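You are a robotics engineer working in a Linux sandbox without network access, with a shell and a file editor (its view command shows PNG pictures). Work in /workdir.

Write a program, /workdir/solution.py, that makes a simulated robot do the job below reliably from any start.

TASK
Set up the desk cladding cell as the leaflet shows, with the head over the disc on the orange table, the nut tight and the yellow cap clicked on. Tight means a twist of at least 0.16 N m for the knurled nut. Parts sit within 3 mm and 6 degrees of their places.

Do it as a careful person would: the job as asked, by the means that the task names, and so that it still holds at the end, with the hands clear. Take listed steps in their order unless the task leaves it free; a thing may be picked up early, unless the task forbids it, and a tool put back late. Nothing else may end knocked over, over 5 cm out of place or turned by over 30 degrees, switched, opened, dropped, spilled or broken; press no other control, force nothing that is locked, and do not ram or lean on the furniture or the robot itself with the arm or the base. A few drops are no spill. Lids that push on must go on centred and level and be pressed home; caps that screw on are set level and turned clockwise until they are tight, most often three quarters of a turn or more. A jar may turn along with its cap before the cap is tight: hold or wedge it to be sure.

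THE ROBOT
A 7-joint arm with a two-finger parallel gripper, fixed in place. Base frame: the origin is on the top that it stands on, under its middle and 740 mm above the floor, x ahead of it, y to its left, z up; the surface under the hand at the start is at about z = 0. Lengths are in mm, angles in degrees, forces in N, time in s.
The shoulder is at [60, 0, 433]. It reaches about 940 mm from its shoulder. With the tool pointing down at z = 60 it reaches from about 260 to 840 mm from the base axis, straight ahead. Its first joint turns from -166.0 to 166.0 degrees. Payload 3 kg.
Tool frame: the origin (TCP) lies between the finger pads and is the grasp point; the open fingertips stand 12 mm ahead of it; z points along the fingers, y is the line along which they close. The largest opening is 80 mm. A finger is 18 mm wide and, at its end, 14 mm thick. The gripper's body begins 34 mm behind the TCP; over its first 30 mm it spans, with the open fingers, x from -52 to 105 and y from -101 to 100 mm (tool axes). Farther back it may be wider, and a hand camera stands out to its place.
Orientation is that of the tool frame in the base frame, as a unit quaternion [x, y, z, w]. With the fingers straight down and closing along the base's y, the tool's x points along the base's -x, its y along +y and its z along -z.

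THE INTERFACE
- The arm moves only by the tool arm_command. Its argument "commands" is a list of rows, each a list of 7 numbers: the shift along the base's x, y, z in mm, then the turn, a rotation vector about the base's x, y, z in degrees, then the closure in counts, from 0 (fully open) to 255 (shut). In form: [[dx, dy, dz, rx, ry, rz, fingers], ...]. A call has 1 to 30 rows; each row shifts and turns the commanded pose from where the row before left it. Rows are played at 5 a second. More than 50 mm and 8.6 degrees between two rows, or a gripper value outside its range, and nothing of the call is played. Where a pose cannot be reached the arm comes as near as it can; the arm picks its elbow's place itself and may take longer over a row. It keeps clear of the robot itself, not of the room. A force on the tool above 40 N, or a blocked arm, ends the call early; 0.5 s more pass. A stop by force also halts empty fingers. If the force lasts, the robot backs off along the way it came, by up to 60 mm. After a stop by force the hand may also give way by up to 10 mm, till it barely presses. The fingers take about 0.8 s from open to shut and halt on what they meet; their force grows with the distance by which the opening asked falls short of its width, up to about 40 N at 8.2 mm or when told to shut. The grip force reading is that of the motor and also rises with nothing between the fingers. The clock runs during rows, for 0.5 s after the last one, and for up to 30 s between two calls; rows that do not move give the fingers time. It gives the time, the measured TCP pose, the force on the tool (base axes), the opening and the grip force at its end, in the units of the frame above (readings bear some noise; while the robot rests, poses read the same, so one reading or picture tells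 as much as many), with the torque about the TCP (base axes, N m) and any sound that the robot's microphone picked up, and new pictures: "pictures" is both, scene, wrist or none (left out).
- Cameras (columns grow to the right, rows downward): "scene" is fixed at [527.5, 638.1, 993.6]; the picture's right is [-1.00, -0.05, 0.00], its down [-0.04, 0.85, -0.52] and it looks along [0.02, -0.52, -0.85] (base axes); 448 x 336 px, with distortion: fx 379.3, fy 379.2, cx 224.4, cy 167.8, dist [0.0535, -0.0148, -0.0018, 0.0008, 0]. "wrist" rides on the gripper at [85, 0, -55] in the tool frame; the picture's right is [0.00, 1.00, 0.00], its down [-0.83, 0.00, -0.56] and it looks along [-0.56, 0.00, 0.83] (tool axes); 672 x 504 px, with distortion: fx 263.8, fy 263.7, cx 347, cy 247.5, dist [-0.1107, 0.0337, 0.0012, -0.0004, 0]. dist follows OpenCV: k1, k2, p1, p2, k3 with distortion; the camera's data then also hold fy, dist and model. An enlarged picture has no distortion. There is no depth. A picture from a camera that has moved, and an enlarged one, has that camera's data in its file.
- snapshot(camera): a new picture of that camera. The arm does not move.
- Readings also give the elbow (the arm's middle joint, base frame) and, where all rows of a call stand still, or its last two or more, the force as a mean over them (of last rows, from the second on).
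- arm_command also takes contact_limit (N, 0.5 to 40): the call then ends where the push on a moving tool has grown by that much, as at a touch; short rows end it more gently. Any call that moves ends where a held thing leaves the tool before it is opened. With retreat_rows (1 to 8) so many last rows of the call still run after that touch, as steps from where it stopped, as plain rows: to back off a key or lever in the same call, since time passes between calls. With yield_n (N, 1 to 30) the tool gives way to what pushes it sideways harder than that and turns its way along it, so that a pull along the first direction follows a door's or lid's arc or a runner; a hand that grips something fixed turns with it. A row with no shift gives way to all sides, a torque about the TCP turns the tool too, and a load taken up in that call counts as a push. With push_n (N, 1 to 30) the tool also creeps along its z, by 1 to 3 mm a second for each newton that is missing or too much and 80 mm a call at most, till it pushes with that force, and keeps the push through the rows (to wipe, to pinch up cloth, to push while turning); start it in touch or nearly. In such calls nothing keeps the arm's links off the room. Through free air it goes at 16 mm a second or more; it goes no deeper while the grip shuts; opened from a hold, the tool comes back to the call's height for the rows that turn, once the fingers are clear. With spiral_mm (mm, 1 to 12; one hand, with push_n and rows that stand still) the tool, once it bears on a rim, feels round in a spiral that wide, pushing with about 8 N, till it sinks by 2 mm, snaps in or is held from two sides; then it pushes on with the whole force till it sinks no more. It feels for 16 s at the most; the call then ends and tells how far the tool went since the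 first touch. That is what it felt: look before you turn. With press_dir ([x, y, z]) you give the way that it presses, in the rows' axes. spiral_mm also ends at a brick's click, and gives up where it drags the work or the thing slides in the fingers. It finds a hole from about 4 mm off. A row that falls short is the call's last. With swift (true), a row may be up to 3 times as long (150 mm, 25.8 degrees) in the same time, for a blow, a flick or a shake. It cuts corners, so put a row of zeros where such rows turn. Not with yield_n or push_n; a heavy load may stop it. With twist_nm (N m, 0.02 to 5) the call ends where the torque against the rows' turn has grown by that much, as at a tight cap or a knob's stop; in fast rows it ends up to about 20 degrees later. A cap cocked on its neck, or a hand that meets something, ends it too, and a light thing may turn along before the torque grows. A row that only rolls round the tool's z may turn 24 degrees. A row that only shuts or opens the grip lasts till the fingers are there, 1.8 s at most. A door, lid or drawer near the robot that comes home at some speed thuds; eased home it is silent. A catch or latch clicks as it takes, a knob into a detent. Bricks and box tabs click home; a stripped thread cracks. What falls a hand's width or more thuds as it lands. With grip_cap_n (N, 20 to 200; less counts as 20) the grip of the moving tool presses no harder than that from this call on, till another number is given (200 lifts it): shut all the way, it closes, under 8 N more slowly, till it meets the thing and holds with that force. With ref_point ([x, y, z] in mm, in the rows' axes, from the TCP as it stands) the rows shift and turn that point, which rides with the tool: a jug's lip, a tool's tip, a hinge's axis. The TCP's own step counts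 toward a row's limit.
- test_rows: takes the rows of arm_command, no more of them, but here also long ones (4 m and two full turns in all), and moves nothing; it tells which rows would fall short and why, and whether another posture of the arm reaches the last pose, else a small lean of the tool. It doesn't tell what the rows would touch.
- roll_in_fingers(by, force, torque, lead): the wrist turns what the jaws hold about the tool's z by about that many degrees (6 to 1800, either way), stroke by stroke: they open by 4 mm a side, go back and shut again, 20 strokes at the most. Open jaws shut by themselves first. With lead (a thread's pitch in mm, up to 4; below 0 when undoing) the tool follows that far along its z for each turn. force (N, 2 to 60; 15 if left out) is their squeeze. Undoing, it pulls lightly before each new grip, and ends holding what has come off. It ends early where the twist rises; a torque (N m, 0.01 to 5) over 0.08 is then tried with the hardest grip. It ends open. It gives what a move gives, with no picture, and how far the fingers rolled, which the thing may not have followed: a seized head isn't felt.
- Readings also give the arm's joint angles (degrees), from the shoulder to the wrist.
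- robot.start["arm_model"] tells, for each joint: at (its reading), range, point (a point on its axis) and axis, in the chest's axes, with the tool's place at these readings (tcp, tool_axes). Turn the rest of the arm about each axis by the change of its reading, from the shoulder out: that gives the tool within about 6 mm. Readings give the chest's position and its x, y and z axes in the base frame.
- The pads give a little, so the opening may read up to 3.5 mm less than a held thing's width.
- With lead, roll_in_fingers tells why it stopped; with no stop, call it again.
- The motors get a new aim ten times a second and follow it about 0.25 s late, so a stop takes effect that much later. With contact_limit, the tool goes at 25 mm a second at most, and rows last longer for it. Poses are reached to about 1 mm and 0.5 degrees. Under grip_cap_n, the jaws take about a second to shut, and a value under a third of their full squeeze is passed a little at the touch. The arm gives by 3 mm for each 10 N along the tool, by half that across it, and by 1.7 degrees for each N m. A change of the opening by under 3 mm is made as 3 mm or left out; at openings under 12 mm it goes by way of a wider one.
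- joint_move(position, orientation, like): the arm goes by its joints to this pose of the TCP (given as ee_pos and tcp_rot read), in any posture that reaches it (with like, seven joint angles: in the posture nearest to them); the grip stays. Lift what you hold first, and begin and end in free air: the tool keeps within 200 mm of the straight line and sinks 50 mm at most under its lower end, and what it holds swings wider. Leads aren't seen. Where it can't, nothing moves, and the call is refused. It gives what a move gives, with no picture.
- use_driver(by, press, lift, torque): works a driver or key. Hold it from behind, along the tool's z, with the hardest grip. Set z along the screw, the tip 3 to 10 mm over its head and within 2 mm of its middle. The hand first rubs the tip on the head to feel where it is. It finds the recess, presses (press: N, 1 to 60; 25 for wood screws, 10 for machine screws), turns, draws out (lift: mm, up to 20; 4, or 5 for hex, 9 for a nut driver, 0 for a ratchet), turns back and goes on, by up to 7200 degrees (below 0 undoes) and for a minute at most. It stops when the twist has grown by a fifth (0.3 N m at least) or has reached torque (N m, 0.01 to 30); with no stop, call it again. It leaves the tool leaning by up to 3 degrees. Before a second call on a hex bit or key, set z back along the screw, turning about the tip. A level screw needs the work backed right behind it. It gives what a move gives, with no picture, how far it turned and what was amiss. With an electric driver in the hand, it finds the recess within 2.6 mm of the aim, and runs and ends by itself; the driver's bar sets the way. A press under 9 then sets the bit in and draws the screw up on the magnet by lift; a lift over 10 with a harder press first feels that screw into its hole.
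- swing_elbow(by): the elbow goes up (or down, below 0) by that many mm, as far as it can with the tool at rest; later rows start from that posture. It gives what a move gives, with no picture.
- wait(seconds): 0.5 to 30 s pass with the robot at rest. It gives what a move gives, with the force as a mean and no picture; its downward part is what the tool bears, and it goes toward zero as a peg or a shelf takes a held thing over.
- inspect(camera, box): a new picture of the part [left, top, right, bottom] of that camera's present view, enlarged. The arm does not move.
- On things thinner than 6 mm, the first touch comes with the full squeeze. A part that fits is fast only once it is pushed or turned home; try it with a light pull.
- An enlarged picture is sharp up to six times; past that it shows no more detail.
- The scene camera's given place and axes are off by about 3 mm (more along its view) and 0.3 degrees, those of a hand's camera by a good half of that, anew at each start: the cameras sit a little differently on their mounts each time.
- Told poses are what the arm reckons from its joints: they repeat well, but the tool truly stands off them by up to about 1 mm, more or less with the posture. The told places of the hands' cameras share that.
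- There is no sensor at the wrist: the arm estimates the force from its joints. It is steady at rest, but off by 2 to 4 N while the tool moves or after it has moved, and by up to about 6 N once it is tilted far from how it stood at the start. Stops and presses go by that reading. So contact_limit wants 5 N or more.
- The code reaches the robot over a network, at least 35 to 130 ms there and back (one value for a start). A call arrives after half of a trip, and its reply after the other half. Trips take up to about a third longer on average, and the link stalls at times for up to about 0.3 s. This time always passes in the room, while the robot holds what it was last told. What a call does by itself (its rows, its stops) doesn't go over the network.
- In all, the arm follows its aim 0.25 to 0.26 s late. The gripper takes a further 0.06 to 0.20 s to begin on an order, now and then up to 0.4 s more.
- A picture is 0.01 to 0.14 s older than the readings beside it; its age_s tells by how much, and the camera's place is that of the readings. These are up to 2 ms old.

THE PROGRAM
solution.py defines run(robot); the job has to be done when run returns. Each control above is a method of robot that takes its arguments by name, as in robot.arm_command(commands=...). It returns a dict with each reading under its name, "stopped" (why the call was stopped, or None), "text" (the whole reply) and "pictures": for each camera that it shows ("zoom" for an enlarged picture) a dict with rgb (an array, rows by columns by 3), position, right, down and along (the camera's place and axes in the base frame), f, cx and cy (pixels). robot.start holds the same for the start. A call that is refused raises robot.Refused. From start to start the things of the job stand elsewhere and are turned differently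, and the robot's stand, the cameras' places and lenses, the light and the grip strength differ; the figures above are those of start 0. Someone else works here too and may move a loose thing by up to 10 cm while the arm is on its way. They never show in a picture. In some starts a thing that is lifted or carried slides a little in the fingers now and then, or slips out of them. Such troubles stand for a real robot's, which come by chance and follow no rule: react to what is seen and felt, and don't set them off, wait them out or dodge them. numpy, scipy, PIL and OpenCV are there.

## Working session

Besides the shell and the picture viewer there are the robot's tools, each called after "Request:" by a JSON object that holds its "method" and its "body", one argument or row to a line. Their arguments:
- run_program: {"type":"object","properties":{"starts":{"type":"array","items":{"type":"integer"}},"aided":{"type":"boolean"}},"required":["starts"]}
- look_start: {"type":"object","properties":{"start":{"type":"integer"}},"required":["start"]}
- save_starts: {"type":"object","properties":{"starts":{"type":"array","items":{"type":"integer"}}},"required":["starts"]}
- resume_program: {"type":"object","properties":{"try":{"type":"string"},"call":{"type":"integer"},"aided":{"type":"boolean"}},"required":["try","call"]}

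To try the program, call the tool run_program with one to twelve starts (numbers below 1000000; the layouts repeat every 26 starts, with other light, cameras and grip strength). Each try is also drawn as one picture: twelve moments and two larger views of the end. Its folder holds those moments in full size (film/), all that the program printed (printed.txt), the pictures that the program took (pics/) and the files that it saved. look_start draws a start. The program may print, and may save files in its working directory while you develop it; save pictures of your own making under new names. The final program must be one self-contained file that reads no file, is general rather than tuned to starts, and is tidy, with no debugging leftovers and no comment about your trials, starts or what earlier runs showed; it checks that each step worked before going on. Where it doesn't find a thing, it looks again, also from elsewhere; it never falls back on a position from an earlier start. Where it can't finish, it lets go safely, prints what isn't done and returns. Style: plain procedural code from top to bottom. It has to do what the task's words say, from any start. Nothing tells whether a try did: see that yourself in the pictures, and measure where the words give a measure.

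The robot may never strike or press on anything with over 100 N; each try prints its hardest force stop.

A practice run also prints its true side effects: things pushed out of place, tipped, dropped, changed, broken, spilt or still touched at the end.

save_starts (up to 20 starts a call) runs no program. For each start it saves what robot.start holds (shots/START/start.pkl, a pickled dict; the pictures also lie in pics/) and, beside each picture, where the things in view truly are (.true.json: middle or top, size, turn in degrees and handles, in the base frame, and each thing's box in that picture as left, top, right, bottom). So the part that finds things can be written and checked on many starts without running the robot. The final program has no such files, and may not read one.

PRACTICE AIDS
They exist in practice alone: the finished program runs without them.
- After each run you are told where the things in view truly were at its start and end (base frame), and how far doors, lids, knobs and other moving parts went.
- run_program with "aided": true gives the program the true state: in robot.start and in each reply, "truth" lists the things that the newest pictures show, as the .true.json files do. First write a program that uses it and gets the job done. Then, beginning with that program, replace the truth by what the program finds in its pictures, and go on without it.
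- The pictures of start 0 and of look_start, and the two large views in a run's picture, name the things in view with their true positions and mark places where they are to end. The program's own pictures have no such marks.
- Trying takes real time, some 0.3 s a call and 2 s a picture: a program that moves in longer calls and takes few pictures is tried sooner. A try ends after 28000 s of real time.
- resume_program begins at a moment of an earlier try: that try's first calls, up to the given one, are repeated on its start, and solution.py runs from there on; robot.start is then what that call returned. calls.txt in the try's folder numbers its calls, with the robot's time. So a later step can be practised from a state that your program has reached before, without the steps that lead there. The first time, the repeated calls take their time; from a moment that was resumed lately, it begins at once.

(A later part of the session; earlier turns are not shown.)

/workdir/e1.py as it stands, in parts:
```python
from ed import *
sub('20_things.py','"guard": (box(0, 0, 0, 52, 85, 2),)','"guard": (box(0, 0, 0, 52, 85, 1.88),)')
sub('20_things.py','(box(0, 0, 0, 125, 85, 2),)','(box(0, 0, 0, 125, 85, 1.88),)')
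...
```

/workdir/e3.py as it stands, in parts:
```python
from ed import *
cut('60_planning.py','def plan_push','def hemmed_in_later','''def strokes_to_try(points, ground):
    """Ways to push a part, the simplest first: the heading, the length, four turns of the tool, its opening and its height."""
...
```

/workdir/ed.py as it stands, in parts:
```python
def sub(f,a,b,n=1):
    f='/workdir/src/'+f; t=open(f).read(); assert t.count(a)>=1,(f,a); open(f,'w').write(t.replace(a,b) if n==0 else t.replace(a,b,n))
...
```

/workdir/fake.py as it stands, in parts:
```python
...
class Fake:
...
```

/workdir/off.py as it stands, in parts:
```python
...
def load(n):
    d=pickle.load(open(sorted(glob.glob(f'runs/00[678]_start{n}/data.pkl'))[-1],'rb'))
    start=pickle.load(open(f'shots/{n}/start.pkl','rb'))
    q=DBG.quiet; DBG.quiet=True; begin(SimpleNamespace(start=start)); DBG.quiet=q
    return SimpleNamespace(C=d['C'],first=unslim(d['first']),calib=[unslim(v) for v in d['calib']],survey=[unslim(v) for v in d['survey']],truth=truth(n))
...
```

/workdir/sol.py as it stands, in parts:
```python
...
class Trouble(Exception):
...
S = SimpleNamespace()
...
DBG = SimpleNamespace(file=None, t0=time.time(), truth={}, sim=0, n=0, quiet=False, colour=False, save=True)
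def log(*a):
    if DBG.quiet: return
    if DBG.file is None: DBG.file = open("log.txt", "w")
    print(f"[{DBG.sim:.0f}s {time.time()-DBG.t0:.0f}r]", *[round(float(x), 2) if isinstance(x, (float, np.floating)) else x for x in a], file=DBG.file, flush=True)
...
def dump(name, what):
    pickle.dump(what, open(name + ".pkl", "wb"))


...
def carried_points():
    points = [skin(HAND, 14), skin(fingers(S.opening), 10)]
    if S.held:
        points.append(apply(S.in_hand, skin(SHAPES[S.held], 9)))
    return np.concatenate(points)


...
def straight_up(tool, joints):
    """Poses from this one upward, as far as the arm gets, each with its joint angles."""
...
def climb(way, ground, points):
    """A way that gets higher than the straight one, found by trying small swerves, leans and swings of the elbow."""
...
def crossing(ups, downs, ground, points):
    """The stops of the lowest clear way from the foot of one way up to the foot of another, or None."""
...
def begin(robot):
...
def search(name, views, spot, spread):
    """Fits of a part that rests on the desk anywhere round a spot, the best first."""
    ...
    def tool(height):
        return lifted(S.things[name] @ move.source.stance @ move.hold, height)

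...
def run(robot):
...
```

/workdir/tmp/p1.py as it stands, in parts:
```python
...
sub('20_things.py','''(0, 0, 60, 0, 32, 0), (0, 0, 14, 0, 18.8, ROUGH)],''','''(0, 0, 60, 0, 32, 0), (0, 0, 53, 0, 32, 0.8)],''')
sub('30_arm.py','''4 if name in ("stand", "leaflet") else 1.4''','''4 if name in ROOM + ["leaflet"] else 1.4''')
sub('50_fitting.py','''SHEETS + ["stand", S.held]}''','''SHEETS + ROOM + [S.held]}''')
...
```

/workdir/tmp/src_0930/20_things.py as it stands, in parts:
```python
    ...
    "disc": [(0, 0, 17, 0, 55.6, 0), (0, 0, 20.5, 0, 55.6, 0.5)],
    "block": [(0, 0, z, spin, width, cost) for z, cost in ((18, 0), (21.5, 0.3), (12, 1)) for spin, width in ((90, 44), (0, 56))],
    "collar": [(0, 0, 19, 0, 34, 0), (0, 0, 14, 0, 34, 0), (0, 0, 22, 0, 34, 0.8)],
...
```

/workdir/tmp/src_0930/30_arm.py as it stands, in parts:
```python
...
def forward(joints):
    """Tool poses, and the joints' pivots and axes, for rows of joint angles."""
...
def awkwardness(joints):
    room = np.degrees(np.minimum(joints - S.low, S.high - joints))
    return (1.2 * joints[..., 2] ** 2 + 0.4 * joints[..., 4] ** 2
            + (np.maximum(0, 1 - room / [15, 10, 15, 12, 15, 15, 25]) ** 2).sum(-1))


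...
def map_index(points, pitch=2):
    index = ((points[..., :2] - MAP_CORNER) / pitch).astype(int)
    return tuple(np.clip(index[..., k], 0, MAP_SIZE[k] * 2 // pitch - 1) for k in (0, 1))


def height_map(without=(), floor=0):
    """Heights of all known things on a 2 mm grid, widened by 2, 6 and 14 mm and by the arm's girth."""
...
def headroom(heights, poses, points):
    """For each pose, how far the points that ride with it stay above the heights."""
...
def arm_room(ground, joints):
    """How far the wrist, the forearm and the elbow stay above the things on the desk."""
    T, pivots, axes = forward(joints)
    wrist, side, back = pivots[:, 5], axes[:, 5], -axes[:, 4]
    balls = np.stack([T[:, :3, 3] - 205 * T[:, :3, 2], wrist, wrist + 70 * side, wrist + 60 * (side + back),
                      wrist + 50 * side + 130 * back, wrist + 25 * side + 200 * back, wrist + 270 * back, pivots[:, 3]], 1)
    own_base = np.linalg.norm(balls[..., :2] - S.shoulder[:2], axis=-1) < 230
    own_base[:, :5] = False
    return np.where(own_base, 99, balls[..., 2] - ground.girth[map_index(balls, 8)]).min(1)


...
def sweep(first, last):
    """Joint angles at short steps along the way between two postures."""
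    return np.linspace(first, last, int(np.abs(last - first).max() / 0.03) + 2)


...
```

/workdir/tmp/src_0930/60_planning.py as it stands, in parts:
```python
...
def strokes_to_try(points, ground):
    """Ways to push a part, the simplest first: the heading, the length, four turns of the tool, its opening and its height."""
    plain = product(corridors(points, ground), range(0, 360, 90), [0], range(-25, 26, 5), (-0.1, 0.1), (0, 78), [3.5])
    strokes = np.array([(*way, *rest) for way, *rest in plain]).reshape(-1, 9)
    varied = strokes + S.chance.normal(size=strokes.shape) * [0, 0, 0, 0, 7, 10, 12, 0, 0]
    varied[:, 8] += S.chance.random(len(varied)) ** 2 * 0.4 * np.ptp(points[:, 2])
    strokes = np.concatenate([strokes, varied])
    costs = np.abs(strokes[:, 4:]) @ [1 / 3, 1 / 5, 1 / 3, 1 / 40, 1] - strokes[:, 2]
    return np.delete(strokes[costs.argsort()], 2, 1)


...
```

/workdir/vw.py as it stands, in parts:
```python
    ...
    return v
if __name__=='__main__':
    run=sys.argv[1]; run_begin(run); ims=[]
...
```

```bash
cd /workdir && python3 - <<'E'
from ed import *
sub('20_things.py','''    "block": [(0, 0, z, spin, width, cost) for z, cost in ((18, 0), (21.5, 0.3), (12, 1)) for spin, width in ((90, 44), (0, 56))],''',
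'''    "block": [(0, 0, z, spin, width, cost) for z, cost in ((18, 0), (21.5, 0.3), (12, 1), (25.5, 2))
              for spin, width in ((90, 44), (0, 56))],''')
sub('60_planning.py','** 2 * 0.4 * np.ptp','** 2 * 0.6 * np.ptp')
E
python3 build.py; cat build.py; cat > t44.py <<'E'
# records the travels that need more than up, across, down
from fake import *
cases=[]; _travel=sol.travel
def travel(tool,joints,ground):
    pts=carried_points()
    if not crossing(straight_up(S.tool,S.joints),straight_up(tool,joints),ground,pts):
        cases.append(dict(n=S.n,things=dict(S.things),held=S.held,in_hand=getattr(S,'in_hand',None),opening=S.opening,q0=S.joints,T0=S.tool,q1=joints,T1=tool)); print('CASE',S.n,S.held,S.tool[:3,3].round(),tool[:3,3].round())
    _travel(tool,joints,ground)
sol.travel=travel
for n in map(int,sys.argv[2:]):
    S.n=n; print('== start',n); run(Fake(pickle.load(open(f'shots/{n}/start.pkl','rb'))))
pickle.dump(cases,open(sys.argv[1],'wb'))
E
(python3 t44.py tmp/cases_a.pkl 20 21 22 23 24 25 2 > tmp/a.txt 2>&1 &) ; python3 t44.py tmp/cases_b.pkl 1 5 11 14 19 9 > tmp/b.txt 2>&1; sleep 20; cat tmp/a.txt tmp/b.txt | python3 flt.py | grep -v corner
```

```text
import sys,glob,re
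final='final' in sys.argv
extra=[a for a in sys.argv[1:] if a.endswith('.py')]
fs=sorted(f for f in glob.glob('/workdir/src/[1-9]*.py'))
if not final: fs.insert(1,'/workdir/src/05_debug.py')
t=''.join(open(f).read() for f in fs+extra)
if final: t=''.join(l for l in t.splitlines(True) if '#DBG' not in l)
open('/workdir/solution.py','w').write(t.rstrip()+'\n')
if not final and not extra: open('/workdir/sol.py','w').write(t)
== start 20
CASE 20 block [ 197. -456. 61.] [ 208. -239. 115.]
CASE 20 None [ 208. -239. 117.] [ 633. -162. 92.]
guard to plate cost 6.29 0.81 4.52 grip [10. 0. 48.] leans [10, 10] askew [0, 0]
CASE 20 guard [ 22. -285. 93.] [ 240. -162. 125.]
CASE 20 None [ 240. -162. 117.] [ 297. -214. 405.]
== start 21
CASE 21 block [ 376. -104. 61.] [ 258. -237. 115.]
CASE 21 None [ 258. -237. 117.] [ 605. -124. 92.]
nut to None stopover cost 8.52 2.35 1.67 grip [ 0. 0. 15.] leans [40, 40] askew [0, 0]
guard to plate cost 4.17 0.73 1.68 grip [30. 0. 48.] leans [0, 0] askew [0, 0]
CASE 21 guard [ 72. -305. 93.] [ 270. -161. 125.]
CASE 21 None [ 270. -161. 117.] [ 348. -212. 404.]
== start 22
nut to cell cost 3.83 3.83 0.0 grip [ 0. 0. 11.5] leans [0, 0] askew [0, 0]
panel 2 to plate cost 3.58 2.57 0.24 grip [-10. 0. 116.] leans [14, 10] askew [10, 0]
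panel 3 to plate cost 9.3 6.08 0.26 grip [-60. 0. 121.] leans [27, 10] askew [25, 0]
== start 23
CASE 23 block [794. 133. 61.] [351. -56. 115.]
guard to plate cost 4.73 0.68 3.24 grip [20. 0. 34.] leans [0, 0] askew [0, 0]
CASE 23 guard [ 260. -228. 79.] [312. 13. 111.]
CASE 23 None [312. 13. 103.] [397. 26. 404.]
== start 24
CASE 24 guard [ 337. -165. 93.] [376. 76. 125.]
CASE 24 None [376. 76. 117.] [418. 75. 404.]
== start 25
CASE 25 guard [394. -80. 93.] [460. 161. 125.]
CASE 25 None [460. 161. 117.] [470. 100. 404.]
== start 2
== start 1
CASE 1 None [288. 209. 117.] [272. 736. 92.]
panel 1 to plate cost 3.61 0.39 0.26 grip [-60. 0. 121.] leans [10, 10] askew [0, 0]
guard to plate cost 5.4 0.92 2.72 grip [30. 0. 48.] leans [0, 0] askew [0, 0] drop 11.4
CASE 1 guard [356. 23. 93.] [212. 221. 125.]
CASE 1 None [212. 221. 130.] [265. 299. 405.]
== start 5
nozzle to holder cost 6.81 1.88 4.94 grip [ 0. 0. 80.] leans [42, 60] askew [0, 0] drop 7.69
CASE 5 block [251. 420. 61.] [288. 208. 115.]
CASE 5 None [288. 208. 117.] [419. 653. 92.]
panel 1 to plate cost 3.62 0.4 0.26 grip [ 60. 0. 121.] leans [10, 10] askew [0, 0]
guard to plate cost 5.47 0.94 2.76 grip [30. 0. 48.] leans [0, 0] askew [0, 0] drop 11.4
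CASE 5 guard [355. 22. 93.] [212. 220. 125.]
CASE 5 None [212. 220. 130.] [261. 297. 404.]
== start 11
CASE 11 None [352. -56. 117.] [553. -98. 92.]
guard to plate cost 4.67 0.68 3.18 grip [20. 0. 34.] leans [0, 0] askew [0, 0]
CASE 11 guard [ 261. -228. 79.] [314. 13. 111.]
CASE 11 None [314. 13. 103.] [396. 25. 404.]
== start 14
CASE 14 None [387. -20. 117.] [672. 285. 92.]
guard to plate cost 3.51 0.59 1.17 grip [30. 0. 48.] leans [0, 0] askew [0, 0]
CASE 14 guard [ 303. -199. 93.] [342. 42. 125.]
CASE 14 None [342. 42. 117.] [431. 60. 405.]
== start 19
CASE 19 disc [420. 580. 60.] [288. 189. 114.]
CASE 19 None [288. 189. 116.] [283. 306. 91.]
CASE 19 block [283. 306. 61.] [288. 109. 115.]
CASE 19 None [288. 109. 117.] [ 76. 309. 92.]
guard to plate cost 7.31 0.32 4.03 grip [-60. 0. 48.] leans [0, 0] askew [0, 0] drop 11.4
CASE 19 guard [385. -77. 93.] [212. 91. 125.]
CASE 19 None [212. 91. 130.] [311. 219. 404.]
== start 9
CASE 9 block [ 71. 636. 61.] [238. 257. 115.]
panel 1 to plate cost 4.22 0.98 0.44 grip [ 70. 0. 107.] leans [10, 10] askew [0, 0]
panel 2 to plate cost 4.61 1.57 1.84 grip [-30. 0. 107.] leans [20, 20] askew [0, 0]
CASE 9 guard [276. 127. 79.] [277. 71. 109.]
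CASE 9 None [277. 71. 101.] [287. -41. 186.]
guard to plate cost 5.53 2.36 2.01 grip [20. 0. 43.] leans [0, 0] askew [0, 0]
CASE 9 guard [296. 71. 88.] [162. 279. 120.]
CASE 9 None [162. 279. 112.] [211. 345. 405.]
```

```bash
cd /workdir && python3 - <<'E'
import glob,re,numpy as np,collections
cnt=collections.Counter()
for f in sorted(glob.glob('runs/0*/log.txt')):
    if any(k in f for k in ('023_','024_','025_')): continue
    first=False; grip=None
    for l in open(f):
        m=re.search(r'\] plan (.*?) to .* grip \[(.*?)\]',l)
        if m: grip=m[2].split()
        m=re.search(r'\] grip (\D+?|panel \d) [\d.]+ [\d.]+ \[',l)
        if m: first=True; cnt[m[1][:5]]+=1
        m=re.search(r'\] held (.*?) share (\S+) \d+ moved \[(.*?)\] \[(.*?)\]',l)
        if m:
            d=np.array(m[3].split(),float); r=np.array(m[4].split(),float)
            if np.linalg.norm(d)>3 or np.linalg.norm(r)>3: print(f.split('/')[1],m[1],m[2],first,grip,d.round(1),r.round(1))
            first=False
print(cnt)
E
```

```text
012_start1 lens 0.6 False ['0.', '0.', '27.'] [ 1.6 -0.  -0. ] [ 0.  -8.5  0. ]
012_start4 collar 0.64 True ['0.', '0.', '19.'] [-0.4  0.1  3.2] [ 0.  -0.6  0. ]
012_start5 nozzle 0.59 True ['0.', '0.', '85.'] [-1.9  0.   2.4] [-0.1 -5.3  0. ]
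017_start0 guard 0.75 False ['32.37', '0.15', '46.24'] [ 0.8  0.  -1.7] [0.1 3.8 0.1]
017_start5 lens 0.55 True ['0.', '0.', '27.'] [-0.2 -0.   0.1] [-0.  -4.9 -0. ]
017_start5 panel 1 0.7 True ['60.', '0.', '121.'] [-7.9  0.1  8.9] [-0.2 -4.8 -0. ]
017_start8 block 0.66 True ['0.', '0.', '18.'] [ 0.1 -0.   4.3] [0.  0.3 0.3]
017_start8 lens 0.53 True ['0.', '0.', '27.'] [-0.  -0.   6.2] [-0.  -0.6 -0. ]
017_start8 panel 1 0.61 True ['-30.', '0.', '121.'] [1.9 0.1 1.5] [-0.3  4.1  0.2]
017_start8 panel 1 0.59 False ['-32.13', '0.05', '120.32'] [ 4.3 -0.4  5.6] [ 0.5  3.4 -0. ]
017_start8 panel 1 0.43 False ['44.24', '0.33', '121.93'] [0.7 0.1 3.7] [0.1 0.1 0.1]
018_start8 nozzle 0.61 True ['0.', '0.', '85.'] [-2.3 -0.2  1.4] [ 0.1 -5.3 -0.1]
018_start8 nozzle 0.58 True ['0.', '0.', '88.'] [-9.2  0.6 11.8] [ -0.4 -21.5   0.4]
018_start8 nozzle 0.77 False ['2.04', '-0.21', '88.34'] [-1.7 -0.   1.3] [-0.2 -3.3  0.1]
018_start8 nozzle 0.61 True ['0.', '0.', '85.'] [ 0.2 -0.   2.8] [0.  4.1 0.1]
018_start8 nozzle 0.28 False ['0.', '0.', '60.'] [ 9.  -0.  18.9] [ 0. 24.  0.]
019_start1 disc 0.63 True ['0.', '0.', '17.'] [ 0.4 -0.   3.7] [-0.  -1.9 -0. ]
019_start13 nut 0.44 False ['0.34', '-0.03', '11.13'] [-6.8  0.2 -2.8] [-0.   7.9  0. ]
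019_start4 block 0.7 True ['0.', '0.', '18.'] [ 3.6 -0.   0.7] [-0.  -0.1  0.2]
019_start4 panel 1 0.53 True ['30.', '0.', '121.'] [-5.7  0.4 -8.2] [-0.  -0.9  0.2]
019_start4 panel 1 0.68 False ['25.07', '-0.31', '112.43'] [ 1.9 -0.1 -7.2] [-0.2 -0.4 -0.1]
019_start4 panel 1 0.81 False ['40.', '0.', '121.'] [2.  0.3 6.1] [-0.  -0.   0.1]
019_start4 panel 1 0.68 False ['40.1', '-0.21', '126.85'] [-0.4 -0.3 -6.6] [ 0.  -0.6 -0.1]
019_start4 panel 1 0.78 False ['40.32', '-0.01', '119.87'] [0.8 0.3 5.7] [-0.   0.2  0.1]
019_start4 panel 1 0.75 False ['40.34', '-0.17', '126.08'] [-1.8 -0.2 -6.1] [ 0.  0. -0.]
019_start4 panel 1 0.8 False ['38.53', '-0.01', '120.04'] [3.3 0.5 0.6] [-0.5  0.2  0. ]
019_start5 guard 0.65 False ['30.', '0.', '48.'] [-2.5 -0.2  2. ] [ 0.  -0.8 -0. ]
019_start5 guard 0.69 True ['20.', '0.', '48.'] [ 3.1 -0.  -1.5] [-0.1  8.7  0.1]
019_start5 guard 0.71 False ['19.65', '0.1', '50.16'] [1.3 0.1 3.7] [-0.3 -5.   0. ]
021_start13 panel 1 0.75 True ['40.', '0.', '121.'] [-3.2 -0.2  4.2] [ 0.1 -3.1  0. ]
021_start9 guard 0.67 False ['20.', '0.', '43.'] [ 3.6 -0.2 -3.8] [ 0.1  1.9 -0.2]
022_start1 disc 0.69 True ['0.', '0.', '17.'] [0.1 0.  5.6] [ 0.  -2.3 -0. ]
022_start14 panel 1 0.76 True ['40.', '0.', '121.'] [-4.2 -0.1  4.9] [ 0.1 -4.4  0.2]
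022_start14 guard 0.76 True ['0.', '0.', '34.'] [-5.  -0.2 -1.1] [ 0.1 -0.   0.1]
022_start14 guard 0.73 False ['-4.86', '0.17', '34.9'] [ 4.3 -0.1  1.2] [0.1 0.  0.1]
022_start14 guard 0.73 False ['-0.44', '0.25', '34.56'] [-3.7 -0.  -1.4] [ 0.1 -0.   0. ]
022_start14 guard 0.69 False ['-0.44', '0.25', '34.56'] [ 3.9 -0.1  0.8] [0.2 0.1 0. ]
022_start4 panel 1 0.51 True ['-40.', '0.', '121.'] [ 3.8 -0.1  4.9] [0.  3.1 0. ]
022_start4 panel 3 0.67 True ['0.', '0.', '107.'] [-1.3  0.1 -3.4] [-0.3  0.2  0.1]
026_start20 disc 0.7 True ['0.', '0.', '17.'] [ 0.4 -0.1  5.7] [0.  0.5 0. ]
026_start21 guard 0.66 True ['29.55', '0.', '48.05'] [-3.3 -0.2  6.1] [-0.  -6.5 -0.2]
026_start21 guard 0.68 False ['29.27', '0.09', '50.98'] [ 3.6 -0.1 -1.5] [0.3 0.2 0. ]
026_start21 guard 0.73 False ['29.27', '0.09', '50.98'] [-3.5 -0.1 -0. ] [0.2 0.  0.1]
Counter({'panel': 98, 'nozzl': 69, 'guard': 63, 'cap': 59, 'block': 58, 'nut': 55, 'arm': 54, 'disc': 47, 'colla': 45, 'body': 41, 'lens': 40})
```

```bash
cd /workdir && python3 - <<'E'
from ed import *
sub('30_arm.py','''    """How far the wrist, the forearm and the elbow stay above the things on the desk."""''','''    """How far the wrist, the forearm and the elbow stay above the things on the desk, and off the shoulder."""''')
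sub('30_arm.py','''    return np.where(own_base, 99, balls[..., 2] - ground.girth[map_index(balls, 8)]).min(1)
''','''    gaps = [np.linalg.norm(balls[:, :5] - (S.shoulder + side * axes[:, 1:2]), axis=-1) - 145 for side in (-70, 70)]
    return np.hstack([*gaps, np.where(own_base, 99, balls[..., 2] - ground.girth[map_index(balls, 8)])]).min(1)
''')
E
python3 build.py
cat > t45.py <<'E'
from off import *
def setup(c):
    DBG.quiet=True; begin(SimpleNamespace(start=pickle.load(open(f'shots/{c["n"]}/start.pkl','rb'))))
    S.things,S.held,S.in_hand,S.opening,S.joints,S.tool=c['things'],c['held'],c['in_hand'],c['opening'],c['q0'],c['T0']
    return height_map(),carried_points()
def report(stops,ground,points):
    path=np.concatenate([sweep(a,b) for a,b in zip(stops,stops[1:])]); P=forward(path)[0]
    d=np.r_[0,np.cumsum(np.linalg.norm(np.diff(P[:,:3,3],axis=0),axis=1))]; mid=(d>50)&(d<d[-1]-50)
    w,r=headroom(ground.wide,P,points),headroom(ground.roomy,P,points)
    return f"n {len(stops)} len {d[-1]:.0f} qlen {np.abs(np.diff(path,axis=0)).max(1).sum():.1f} wide {w.min():.0f} (ends {w[0]:.0f} {w[-1]:.0f}) roomy mid {r[mid].min() if mid.any() else 99:.0f} arm {arm_room(ground,path).min():.0f} awk {awkwardness(path).max():.1f} lean {np.degrees(np.arccos(-P[:,2,2])).max():.0f} zmax {P[:,2,3].max():.0f}"
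def strain(first, last, ground, points):
    """How long, awkward and cramped each of the ways between rows of postures is."""
    path = np.linspace(first, last, 8).reshape(-1, 7)
    poses = forward(path)[0]
    lack = (np.maximum(0, 8 - headroom(ground.wide, poses, points)) ** 0.5 + np.maximum(0, 35 - headroom(ground.roomy, poses, points)) ** 0.5 / 2
            + np.maximum(0, 10 - arm_room(ground, path)) ** 0.5)
    length = np.linalg.norm(last - first, axis=1)
    return length * (length + (5 * lack + awkwardness(path)).reshape(8, -1).mean(0))
def detour(ups, downs, ground, points):
    stops = np.array([ups[0][1], *np.linspace(ups[-1][1], downs[-1][1], 5), downs[0][1]])
    for scale, k in product(np.geomspace(0.25, 0.03, N), range(1, len(stops) - 1)):
        steps = S.chance.normal(0, scale, (20, 7)) + S.chance.random((20, 1)) * (S.chance.random((20,1))<0.4) * ((stops[k-1]+stops[k+1])/2 - stops[k])
        tries = np.clip([stops[k], *stops[k] + steps], S.low, S.high)
        stops[k] = tries[sum(strain(np.tile(stops[k + side], (21, 1)), tries, ground, points) for side in (-1, 1)).argmin()]
    return stops
N=14
if __name__=='__main__':
  cases=sum((pickle.load(open(f'tmp/cases_{x}.pkl','rb')) for x in 'ab'),[])
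  for c in cases[int(sys.argv[1])::int(sys.argv[2])]:
    ground,points=setup(c); t=time.time()
    stops=detour(straight_up(c['T0'],c['q0']),straight_up(c['T1'],c['q1']),ground,points)
    print(c['n'],c['held'],len(points),f'{time.time()-t:.0f}s',report(stops,ground,points),flush=True)
E
python3 t45.py 0 2 > tmp/a.txt & python3 t45.py 1 2 > tmp/b.txt; wait; cat tmp/a.txt tmp/b.txt
```

```text
20 block 1114 1s n 7 len 570 qlen 1.1 wide 40 (ends 40 50) roomy mid 38 arm 99 awk 0.7 lean 14 zmax 199
20 guard 1250 2s n 7 len 1316 qlen 2.9 wide 3 (ends 20 50) roomy mid 2 arm 34 awk 3.9 lean 68 zmax 607
21 block 1114 1s n 7 len 455 qlen 1.1 wide 38 (ends 40 50) roomy mid 38 arm 99 awk 0.6 lean 14 zmax 212
21 guard 1250 2s n 7 len 1502 qlen 3.3 wide -50 (ends 20 50) roomy mid -41 arm 21 awk 1.7 lean 58 zmax 505
23 block 1114 1s n 7 len 708 qlen 2.6 wide 37 (ends 40 50) roomy mid 32 arm 97 awk 0.9 lean 15 zmax 173
23 None 970 1s n 7 len 833 qlen 2.5 wide -86 (ends 14 160) roomy mid -77 arm 21 awk 2.0 lean 51 zmax 404
24 None 970 1s n 7 len 355 qlen 1.3 wide 45 (ends 45 286) roomy mid 36 arm 65 awk 0.5 lean 16 zmax 404
25 None 970 1s n 7 len 371 qlen 1.0 wide 44 (ends 44 281) roomy mid 41 arm 99 awk 0.2 lean 16 zmax 404
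2 None 970 1s n 7 len 466 qlen 1.8 wide 7 (ends 45 259) roomy mid -9 arm 71 awk 1.6 lean 31 zmax 404
1 guard 1250 2s n 7 len 1460 qlen 3.0 wide -47 (ends 20 50) roomy mid -47 arm 28 awk 1.6 lean 56 zmax 486
5 block 1114 1s n 7 len 541 qlen 1.2 wide 39 (ends 39 50) roomy mid 38 arm 99 awk 0.6 lean 15 zmax 214
5 guard 1250 1s n 7 len 1482 qlen 3.0 wide -49 (ends 20 50) roomy mid -50 arm 25 awk 1.6 lean 60 zmax 517
11 None 970 1s n 7 len 427 qlen 1.4 wide 41 (ends 43 58) roomy mid 35 arm 67 awk 0.8 lean 15 zmax 201
11 None 970 1s n 7 len 850 qlen 2.5 wide -88 (ends 14 160) roomy mid -79 arm 21 awk 2.0 lean 47 zmax 404
14 guard 1250 2s n 7 len 2553 qlen 4.7 wide -116 (ends 20 50) roomy mid -131 arm 53 awk 1.2 lean 119 zmax 1069
19 disc 1103 1s n 7 len 633 qlen 1.7 wide 39 (ends 40 50) roomy mid 35 arm 99 awk 0.9 lean 20 zmax 254
19 block 1114 1s n 7 len 670 qlen 1.9 wide 38 (ends 40 50) roomy mid 34 arm 55 awk 2.1 lean 19 zmax 178
19 guard 1250 2s n 7 len 1455 qlen 4.1 wide -270 (ends 20 -270) roomy mid -26 arm 45 awk 3.3 lean 72 zmax 660
9 block 1114 1s n 7 len 783 qlen 2.7 wide 40 (ends 40 50) roomy mid 32 arm 99 awk 0.5 lean 15 zmax 245
9 None 970 1s n 7 len 480 qlen 3.3 wide 28 (ends 28 40) roomy mid 30 arm 91 awk 0.9 lean 30 zmax 223
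9 None 970 1s n 7 len 437 qlen 1.7 wide 23 (ends 23 161) roomy mid 39 arm 58 awk 0.9 lean 22 zmax 405
20 None 970 1s n 7 len 467 qlen 1.8 wide 37 (ends 42 58) roomy mid 36 arm 99 awk 0.7 lean 16 zmax 151
20 None 970 1s n 7 len 582 qlen 2.7 wide 43 (ends 43 161) roomy mid 29 arm 29 awk 3.1 lean 44 zmax 434
21 None 970 1s n 7 len 567 qlen 4.4 wide 43 (ends 43 58) roomy mid 35 arm 99 awk 0.6 lean 10 zmax 186
21 None 970 1s n 7 len 983 qlen 2.2 wide -56 (ends 45 160) roomy mid -58 arm 21 awk 1.6 lean 59 zmax 512
23 guard 1250 2s n 7 len 1770 qlen 3.0 wide -70 (ends 20 22) roomy mid -63 arm 4 awk 2.0 lean 62 zmax 508
24 guard 1250 2s n 7 len 1666 qlen 4.2 wide -43 (ends 20 50) roomy mid -43 arm 67 awk 0.4 lean 64 zmax 591
25 guard 1250 2s n 7 len 1441 qlen 3.8 wide -51 (ends 20 50) roomy mid -35 arm 99 awk 0.3 lean 59 zmax 519
2 guard 1250 2s n 7 len 1829 qlen 2.6 wide -135 (ends 20 50) roomy mid -137 arm 71 awk 1.7 lean 92 zmax 832
1 None 970 1s n 7 len 692 qlen 1.8 wide 42 (ends 43 58) roomy mid 23 arm 99 awk 0.6 lean 21 zmax 269
1 None 970 1s n 7 len 970 qlen 2.3 wide -43 (ends 58 161) roomy mid -44 arm 31 awk 1.6 lean 59 zmax 525
5 None 970 1s n 7 len 624 qlen 1.7 wide 39 (ends 43 58) roomy mid 32 arm 99 awk 0.6 lean 14 zmax 220
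5 None 970 1s n 7 len 926 qlen 2.4 wide -41 (ends 58 160) roomy mid -43 arm 28 awk 1.6 lean 59 zmax 536
11 guard 1250 1s n 7 len 910 qlen 3.9 wide -135 (ends 20 22) roomy mid -144 arm 6 awk 2.0 lean 30 zmax 249
14 None 970 1s n 7 len 675 qlen 2.0 wide 37 (ends 43 58) roomy mid 36 arm 79 awk 0.3 lean 7 zmax 173
14 None 970 1s n 7 len 527 qlen 2.0 wide 37 (ends 45 161) roomy mid 41 arm 32 awk 1.3 lean 17 zmax 405
19 None 970 1s n 7 len 220 qlen 1.0 wide 36 (ends 48 55) roomy mid 36 arm 99 awk 0.8 lean 7 zmax 116
19 None 970 1s n 7 len 720 qlen 1.7 wide 42 (ends 43 57) roomy mid 35 arm 55 awk 2.1 lean 15 zmax 189
19 None 970 1s n 7 len 583 qlen 2.4 wide -265 (ends -265 176) roomy mid 45 arm 45 awk 2.9 lean 32 zmax 404
9 guard 1250 2s n 7 len 238 qlen 0.5 wide 20 (ends 20 50) roomy mid 44 arm 88 awk 1.0 lean 20 zmax 152
9 guard 1250 2s n 7 len 1612 qlen 2.7 wide -66 (ends 20 -26) roomy mid -53 arm 57 awk 2.3 lean 56 zmax 488
```

```bash
cd /workdir && cat > t46.py <<'E'
from t45 import *
def strain(first, last, ground, points):
    """How long, awkward and cramped each of the ways between rows of postures is."""
    path = np.linspace(first, last, 3 + int(np.abs(last - first).max() / 0.08))
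    joints = path.reshape(-1, 7)
    poses = forward(joints)[0]
    lacks = [6 - headroom(ground.wide, poses, points), 35 - headroom(ground.roomy, poses, points), 10 - arm_room(ground, joints)]
    burden = 1 + awkwardness(joints) + [12, 1, 12] @ np.sqrt(np.maximum(lacks, 0))
    travelled = np.linalg.norm(np.diff(poses[:, :3, 3].reshape(len(path), -1, 3), axis=0), axis=2).sum(0)
    length = travelled / 200 + np.linalg.norm(last - first, axis=1)
    return length * (length / 2 + burden.reshape(len(path), -1).mean(0))
def eased(stops, ground, points):
    stops=list(stops)
    for scale in np.geomspace(0.1, 0.02, N):
        for k in range(len(stops) - 2, 0, -1):
            slack = (stops[k - 1] + stops[k + 1]) / 2 - stops[k]
            tries = stops[k] + S.chance.normal(0, scale, (16, 7)) + S.chance.random((16, 1)) ** 2 * slack
            tries = np.clip([stops[k - 1], stops[k], *tries], S.low, S.high)
            costs = sum(strain(np.tile(stops[k + side], (18, 1)), tries, ground, points) for side in (-1, 1))
            costs[0] -= 0.5
            stops[k] = tries[costs.argmin()]
            if not costs.argmin(): del stops[k]
    return stops
N=12
if __name__=='__main__':
  cases=sum((pickle.load(open(f'tmp/cases_{x}.pkl','rb')) for x in 'ab'),[])
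  cases=[c for c in cases if c['held']=='guard' or c['T1'][2,3]>400]
  for c in cases[int(sys.argv[1])::int(sys.argv[2])]:
    ground,points=setup(c); t=time.time(); ends=straight_up(c['T0'],c['q0']),straight_up(c['T1'],c['q1'])
    for i in range(3):
        stops=crossing(*[climb(way, ground, points) for way in ends], ground, points)
        if stops: break
    if not stops: print(c['n'],c['held'],'NO WAY'); continue
    stops=[c['q0']]+[q for _,q in stops]
    print(c['n'],c['held'],i,f'{time.time()-t:.0f}s',report(stops,ground,points),flush=True); t=time.time()
    stops=eased(stops,ground,points)
    print('       ->',f'{time.time()-t:.0f}s',report(stops,ground,points),flush=True)
E
python3 - <<'E'
import pickle,numpy as np
a=pickle.load(open('/workdir/tmp/cases_a.pkl','rb'));b=pickle.load(open('/workdir/tmp/cases_b.pkl','rb'));print(len(a),len(b))
E
python3 t46.py 0 2 > tmp/a.txt & python3 t46.py 1 2 > tmp/b.txt; wait; cat tmp/a.txt tmp/b.txt
```

```text
17 24
20 guard 0 0s n 12 len 897 qlen 3.9 wide 20 (ends 20 50) roomy mid 20 arm 20 awk 4.1 lean 35 zmax 344
       -> 2s n 6 len 769 qlen 2.7 wide 17 (ends 20 50) roomy mid 7 arm 50 awk 3.9 lean 27 zmax 274
21 guard 0 1s n 14 len 733 qlen 5.6 wide -2 (ends 20 50) roomy mid -123 arm 21 awk 1.7 lean 29 zmax 348
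       -> 2s n 8 len 785 qlen 3.1 wide 20 (ends 20 50) roomy mid -7 arm 21 awk 1.7 lean 22 zmax 357
23 guard 0 1s n 13 len 889 qlen 5.4 wide 7 (ends 20 22) roomy mid -68 arm 4 awk 2.5 lean 34 zmax 318
       -> 3s n 8 len 835 qlen 3.5 wide 20 (ends 20 22) roomy mid 26 arm 4 awk 2.4 lean 31 zmax 296
24 guard 0 1s n 11 len 746 qlen 6.3 wide 20 (ends 20 50) roomy mid 21 arm 36 awk 1.0 lean 15 zmax 394
       -> 3s n 6 len 670 qlen 4.6 wide 20 (ends 20 50) roomy mid 34 arm 57 awk 0.8 lean 17 zmax 334
25 guard 0 0s n 9 len 656 qlen 5.3 wide 7 (ends 20 50) roomy mid -2 arm 55 awk 1.5 lean 25 zmax 350
       -> 2s n 6 len 478 qlen 3.5 wide 20 (ends 20 50) roomy mid 32 arm 87 awk 0.2 lean 10 zmax 237
2 guard 0 0s n 9 len 476 qlen 3.4 wide 20 (ends 20 50) roomy mid -11 arm 71 awk 1.7 lean 26 zmax 239
       -> 1s n 6 len 437 qlen 2.1 wide 20 (ends 20 50) roomy mid 31 arm 71 awk 1.7 lean 20 zmax 238
1 guard 0 1s n 15 len 999 qlen 6.1 wide 6 (ends 20 50) roomy mid -20 arm 28 awk 1.6 lean 37 zmax 391
       -> 2s n 8 len 549 qlen 3.7 wide 20 (ends 20 50) roomy mid 31 arm 28 awk 1.6 lean 34 zmax 287
5 guard 0 1s n 16 len 910 qlen 6.9 wide 3 (ends 20 50) roomy mid -115 arm 25 awk 1.6 lean 35 zmax 402
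       -> 3s n 9 len 703 qlen 3.6 wide 20 (ends 20 50) roomy mid -7 arm 25 awk 1.6 lean 17 zmax 324
11 guard 0 1s n 15 len 703 qlen 5.6 wide 4 (ends 20 22) roomy mid -31 arm 6 awk 3.3 lean 31 zmax 293
       -> 3s n 9 len 693 qlen 4.0 wide 20 (ends 20 22) roomy mid 31 arm 6 awk 2.7 lean 31 zmax 304
14 guard 0 1s n 12 len 724 qlen 7.0 wide -3 (ends 20 50) roomy mid -21 arm 36 awk 2.0 lean 26 zmax 375
       -> 2s n 7 len 520 qlen 4.5 wide 20 (ends 20 50) roomy mid -36 arm 53 awk 1.2 lean 34 zmax 252
19 guard 0 1s n 13 len 795 qlen 6.1 wide -270 (ends 20 -270) roomy mid -3 arm 20 awk 3.9 lean 33 zmax 314
       -> 3s n 8 len 672 qlen 4.2 wide -270 (ends 20 -270) roomy mid 24 arm 45 awk 3.9 lean 30 zmax 300
9 guard 0 0s n 3 len 132 qlen 0.5 wide 20 (ends 20 50) roomy mid 63 arm 88 awk 1.0 lean 21 zmax 146
       -> 0s n 2 len 64 qlen 0.2 wide 20 (ends 20 50) roomy mid 99 arm 88 awk 1.0 lean 20 zmax 109
9 None 0 0s n 6 len 353 qlen 2.7 wide 23 (ends 23 161) roomy mid -7 arm 30 awk 1.2 lean 16 zmax 405
       -> 1s n 4 len 324 qlen 1.8 wide 23 (ends 23 161) roomy mid 42 arm 63 awk 0.9 lean 24 zmax 405
20 None 0 0s n 7 len 534 qlen 2.9 wide 39 (ends 43 161) roomy mid 11 arm 28 awk 3.8 lean 49 zmax 417
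       -> 1s n 6 len 423 qlen 2.5 wide 34 (ends 43 161) roomy mid 26 arm 33 awk 3.1 lean 34 zmax 405
21 None 0 0s n 7 len 329 qlen 3.0 wide 7 (ends 45 160) roomy mid -17 arm 21 awk 1.6 lean 23 zmax 404
       -> 1s n 5 len 318 qlen 2.2 wide 45 (ends 45 160) roomy mid 38 arm 21 awk 1.6 lean 26 zmax 404
23 None 0 0s n 8 len 509 qlen 2.8 wide 14 (ends 14 160) roomy mid -7 arm -211 awk 2.9 lean 29 zmax 404
       -> 1s n 7 len 443 qlen 2.6 wide 14 (ends 14 160) roomy mid 12 arm -210 awk 2.0 lean 28 zmax 404
24 None 0 0s n 4 len 307 qlen 1.9 wide 45 (ends 45 286) roomy mid 38 arm 75 awk 0.8 lean 16 zmax 404
       -> 0s n 3 len 303 qlen 1.1 wide 45 (ends 45 286) roomy mid 34 arm 75 awk 0.4 lean 17 zmax 404
25 None 0 0s n 4 len 311 qlen 1.1 wide 44 (ends 44 281) roomy mid 66 arm 96 awk 0.3 lean 16 zmax 404
       -> 0s n 4 len 300 qlen 0.9 wide 44 (ends 44 281) roomy mid 52 arm 99 awk 0.2 lean 16 zmax 404
2 None 0 0s n 8 len 381 qlen 2.2 wide 13 (ends 45 259) roomy mid -39 arm 71 awk 1.6 lean 26 zmax 404
       -> 1s n 5 len 333 qlen 1.3 wide 45 (ends 45 259) roomy mid 44 arm 71 awk 1.6 lean 27 zmax 404
1 None 0 0s n 7 len 317 qlen 2.9 wide 33 (ends 58 161) roomy mid -3 arm 13 awk 1.8 lean 18 zmax 405
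       -> 1s n 5 len 303 qlen 2.0 wide 52 (ends 58 161) roomy mid 36 arm 31 awk 1.6 lean 25 zmax 405
5 None 0 0s n 7 len 333 qlen 2.9 wide 36 (ends 58 160) roomy mid -6 arm 10 awk 1.9 lean 28 zmax 404
       -> 1s n 4 len 315 qlen 1.8 wide 54 (ends 58 160) roomy mid 51 arm 28 awk 1.6 lean 22 zmax 404
11 None 0 0s n 9 len 537 qlen 4.1 wide 14 (ends 14 160) roomy mid -7 arm -211 awk 2.8 lean 43 zmax 404
       -> 1s n 8 len 484 qlen 2.5 wide 4 (ends 14 160) roomy mid 1 arm 11 awk 2.2 lean 28 zmax 404
14 None 0 0s n 6 len 325 qlen 3.1 wide 26 (ends 45 161) roomy mid -13 arm 41 awk 1.1 lean 16 zmax 405
       -> 1s n 5 len 316 qlen 2.0 wide 45 (ends 45 161) roomy mid 45 arm 51 awk 1.1 lean 16 zmax 405
19 None 0 0s n 9 len 617 qlen 3.5 wide -265 (ends -265 176) roomy mid 23 arm 38 awk 3.9 lean 43 zmax 404
       -> 1s n 6 len 485 qlen 2.6 wide -265 (ends -265 176) roomy mid 28 arm 17 awk 3.2 lean 31 zmax 404
9 guard 0 1s n 14 len 896 qlen 5.3 wide -26 (ends 20 -26) roomy mid -83 arm 57 awk 2.3 lean 22 zmax 405
       -> 2s n 9 len 786 qlen 2.9 wide -26 (ends 20 -26) roomy mid 27 arm 57 awk 2.3 lean 16 zmax 339
```

```bash
cd /workdir && python3 - <<'E'
import glob,re,numpy as np,collections
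res=collections.Counter()
for f in sorted(glob.glob('runs/0*/log.txt')):
    if any(k in f for k in ('023_','024_','025_','00','010','011')): continue
    ops=None; grip=None
    for l in open(f):
        m=re.search(r'\] plan (.*?) to .* grip \[(.*?)\]',l)
        if m: grip=m[2].split()
        m=re.search(r'\] grip (\D+?|panel \d) [\d.]+ ([\d.]+) \[',l)
        if m: ops=[float(m[2])]; nm=m[1]; g=grip
        m=re.search(r' op (\S+) (\S+)',l)
        if m and ops is not None:
            o=float(m[1])
            if o>ops[0]+3 or o<0.5:
                d=round(ops[0]-min(ops),1); res[nm[:5],d]+=1
                if d>0.45 and nm[:5] in('guard','panel'): print(f.split('/')[1],nm,g,ops)
                ops=None
            else: ops.append(o)
for k in sorted(res): print(k,res[k],end='; ')
E
```

```text
019_start7 panel 2 ['-10.', '0.', '116.'] [5.2, 3.6, 3.6, 3.6, 3.6, 3.6, 3.6, 3.6, 3.6, 3.6, 3.6, 3.6, 3.6, 3.6, 3.6]
019_start7 panel 3 ['-50.', '0.', '121.'] [8.6, 3.6, 3.4, 3.4, 3.4, 3.4, 3.4, 3.4, 3.4, 3.4, 3.4, 3.4, 3.4, 3.4]
021_start10 panel 2 ['-10.', '0.', '116.'] [5.9, 3.8, 3.8, 3.8, 3.8, 3.8, 3.8, 3.8, 3.8, 3.8, 3.8, 3.8, 3.8, 3.8, 3.8]
021_start10 panel 3 ['-50.', '0.', '121.'] [9.1, 3.7, 3.7, 3.7, 3.7, 3.7, 3.7, 3.7, 3.7, 3.7, 3.8, 3.7, 3.7, 3.7]
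021_start9 panel 3 ['0.', '0.', '107.'] [4.4, 3.7, 3.7, 3.7, 3.7, 3.7, 3.7, 3.7, 3.7, 3.7, 3.7, 3.7, 3.7]
022_start14 panel 3 ['0.', '0.', '107.'] [4.5, 3.8, 3.8, 3.8, 3.8, 3.8, 3.8, 3.8, 3.8, 3.8, 3.8, 3.8, 3.8]
022_start14 panel 3 ['0.', '0.', '107.'] [4.3, 3.8, 3.8, 3.8, 3.8, 3.8, 3.8, 3.8, 3.8, 3.8, 3.8, 3.8, 3.8]
026_start21 guard ['20.', '0.', '34.'] [3.9, 3.3, 3.3, 3.3, 3.3, 3.0, 3.3]
026_start22 panel 2 ['-10.', '0.', '116.'] [6.2, 3.8, 3.8, 3.8, 3.8, 3.8, 3.8, 3.8, 3.8, 3.8, 3.8, 3.8, 3.8, 3.8, 3.8]
026_start22 panel 3 ['-50.', '0.', '121.'] [9.2, 3.8, 3.8, 3.8, 3.8, 3.8, 3.8, 3.8, 3.8, 3.8, 3.8, 3.8, 3.8, 3.8]
('arm', 0.0) 50; ('arm', 0.3) 1; ('arm', 34.0) 1; ('block', 0.0) 41; ('block', 0.1) 1; ('block', 0.3) 1; ('block', 0.4) 2; ('block', 54.1) 1; ('block', 54.3) 1; ('body', 0.0) 33; ('body', 0.2) 1; ('body', 0.4) 1; ('body', 0.5) 1; ('body', 32.7) 1; ('cap', 0.0) 53; ('cap', 0.1) 1; ('cap', 0.3) 2; ('cap', 0.6) 1; ('colla', 0.0) 34; ('colla', 0.2) 2; ('colla', 0.3) 5; ('colla', 0.4) 2; ('disc', 0.0) 35; ('disc', 0.2) 2; ('disc', 0.3) 2; ('disc', 0.5) 1; ('disc', 0.6) 3; ('disc', 0.9) 1; ('guard', 0.0) 55; ('guard', 0.2) 3; ('guard', 0.3) 2; ('guard', 0.9) 1; ('lens', 0.0) 34; ('lens', 0.1) 2; ('lens', 0.3) 1; ('lens', 29.9) 1; ('nozzl', 0.0) 58; ('nozzl', 0.2) 1; ('nozzl', 0.3) 3; ('nozzl', 0.6) 3; ('nozzl', 9.9) 1; ('nozzl', 21.3) 1; ('nut', 0.0) 43; ('nut', 0.1) 1; ('nut', 0.2) 3; ('nut', 0.3) 5; ('nut', 0.4) 1; ('panel', 0.0) 78; ('panel', 0.1) 1; ('panel', 0.2) 1; ('panel', 0.3) 4; ('panel', 0.4) 2; ('panel', 0.5) 1; ('panel', 0.7) 2; ('panel', 1.6) 1; ('panel', 2.1) 1; ('panel', 2.4) 1; ('panel', 5.2) 1; ('panel', 5.4) 2; 
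```

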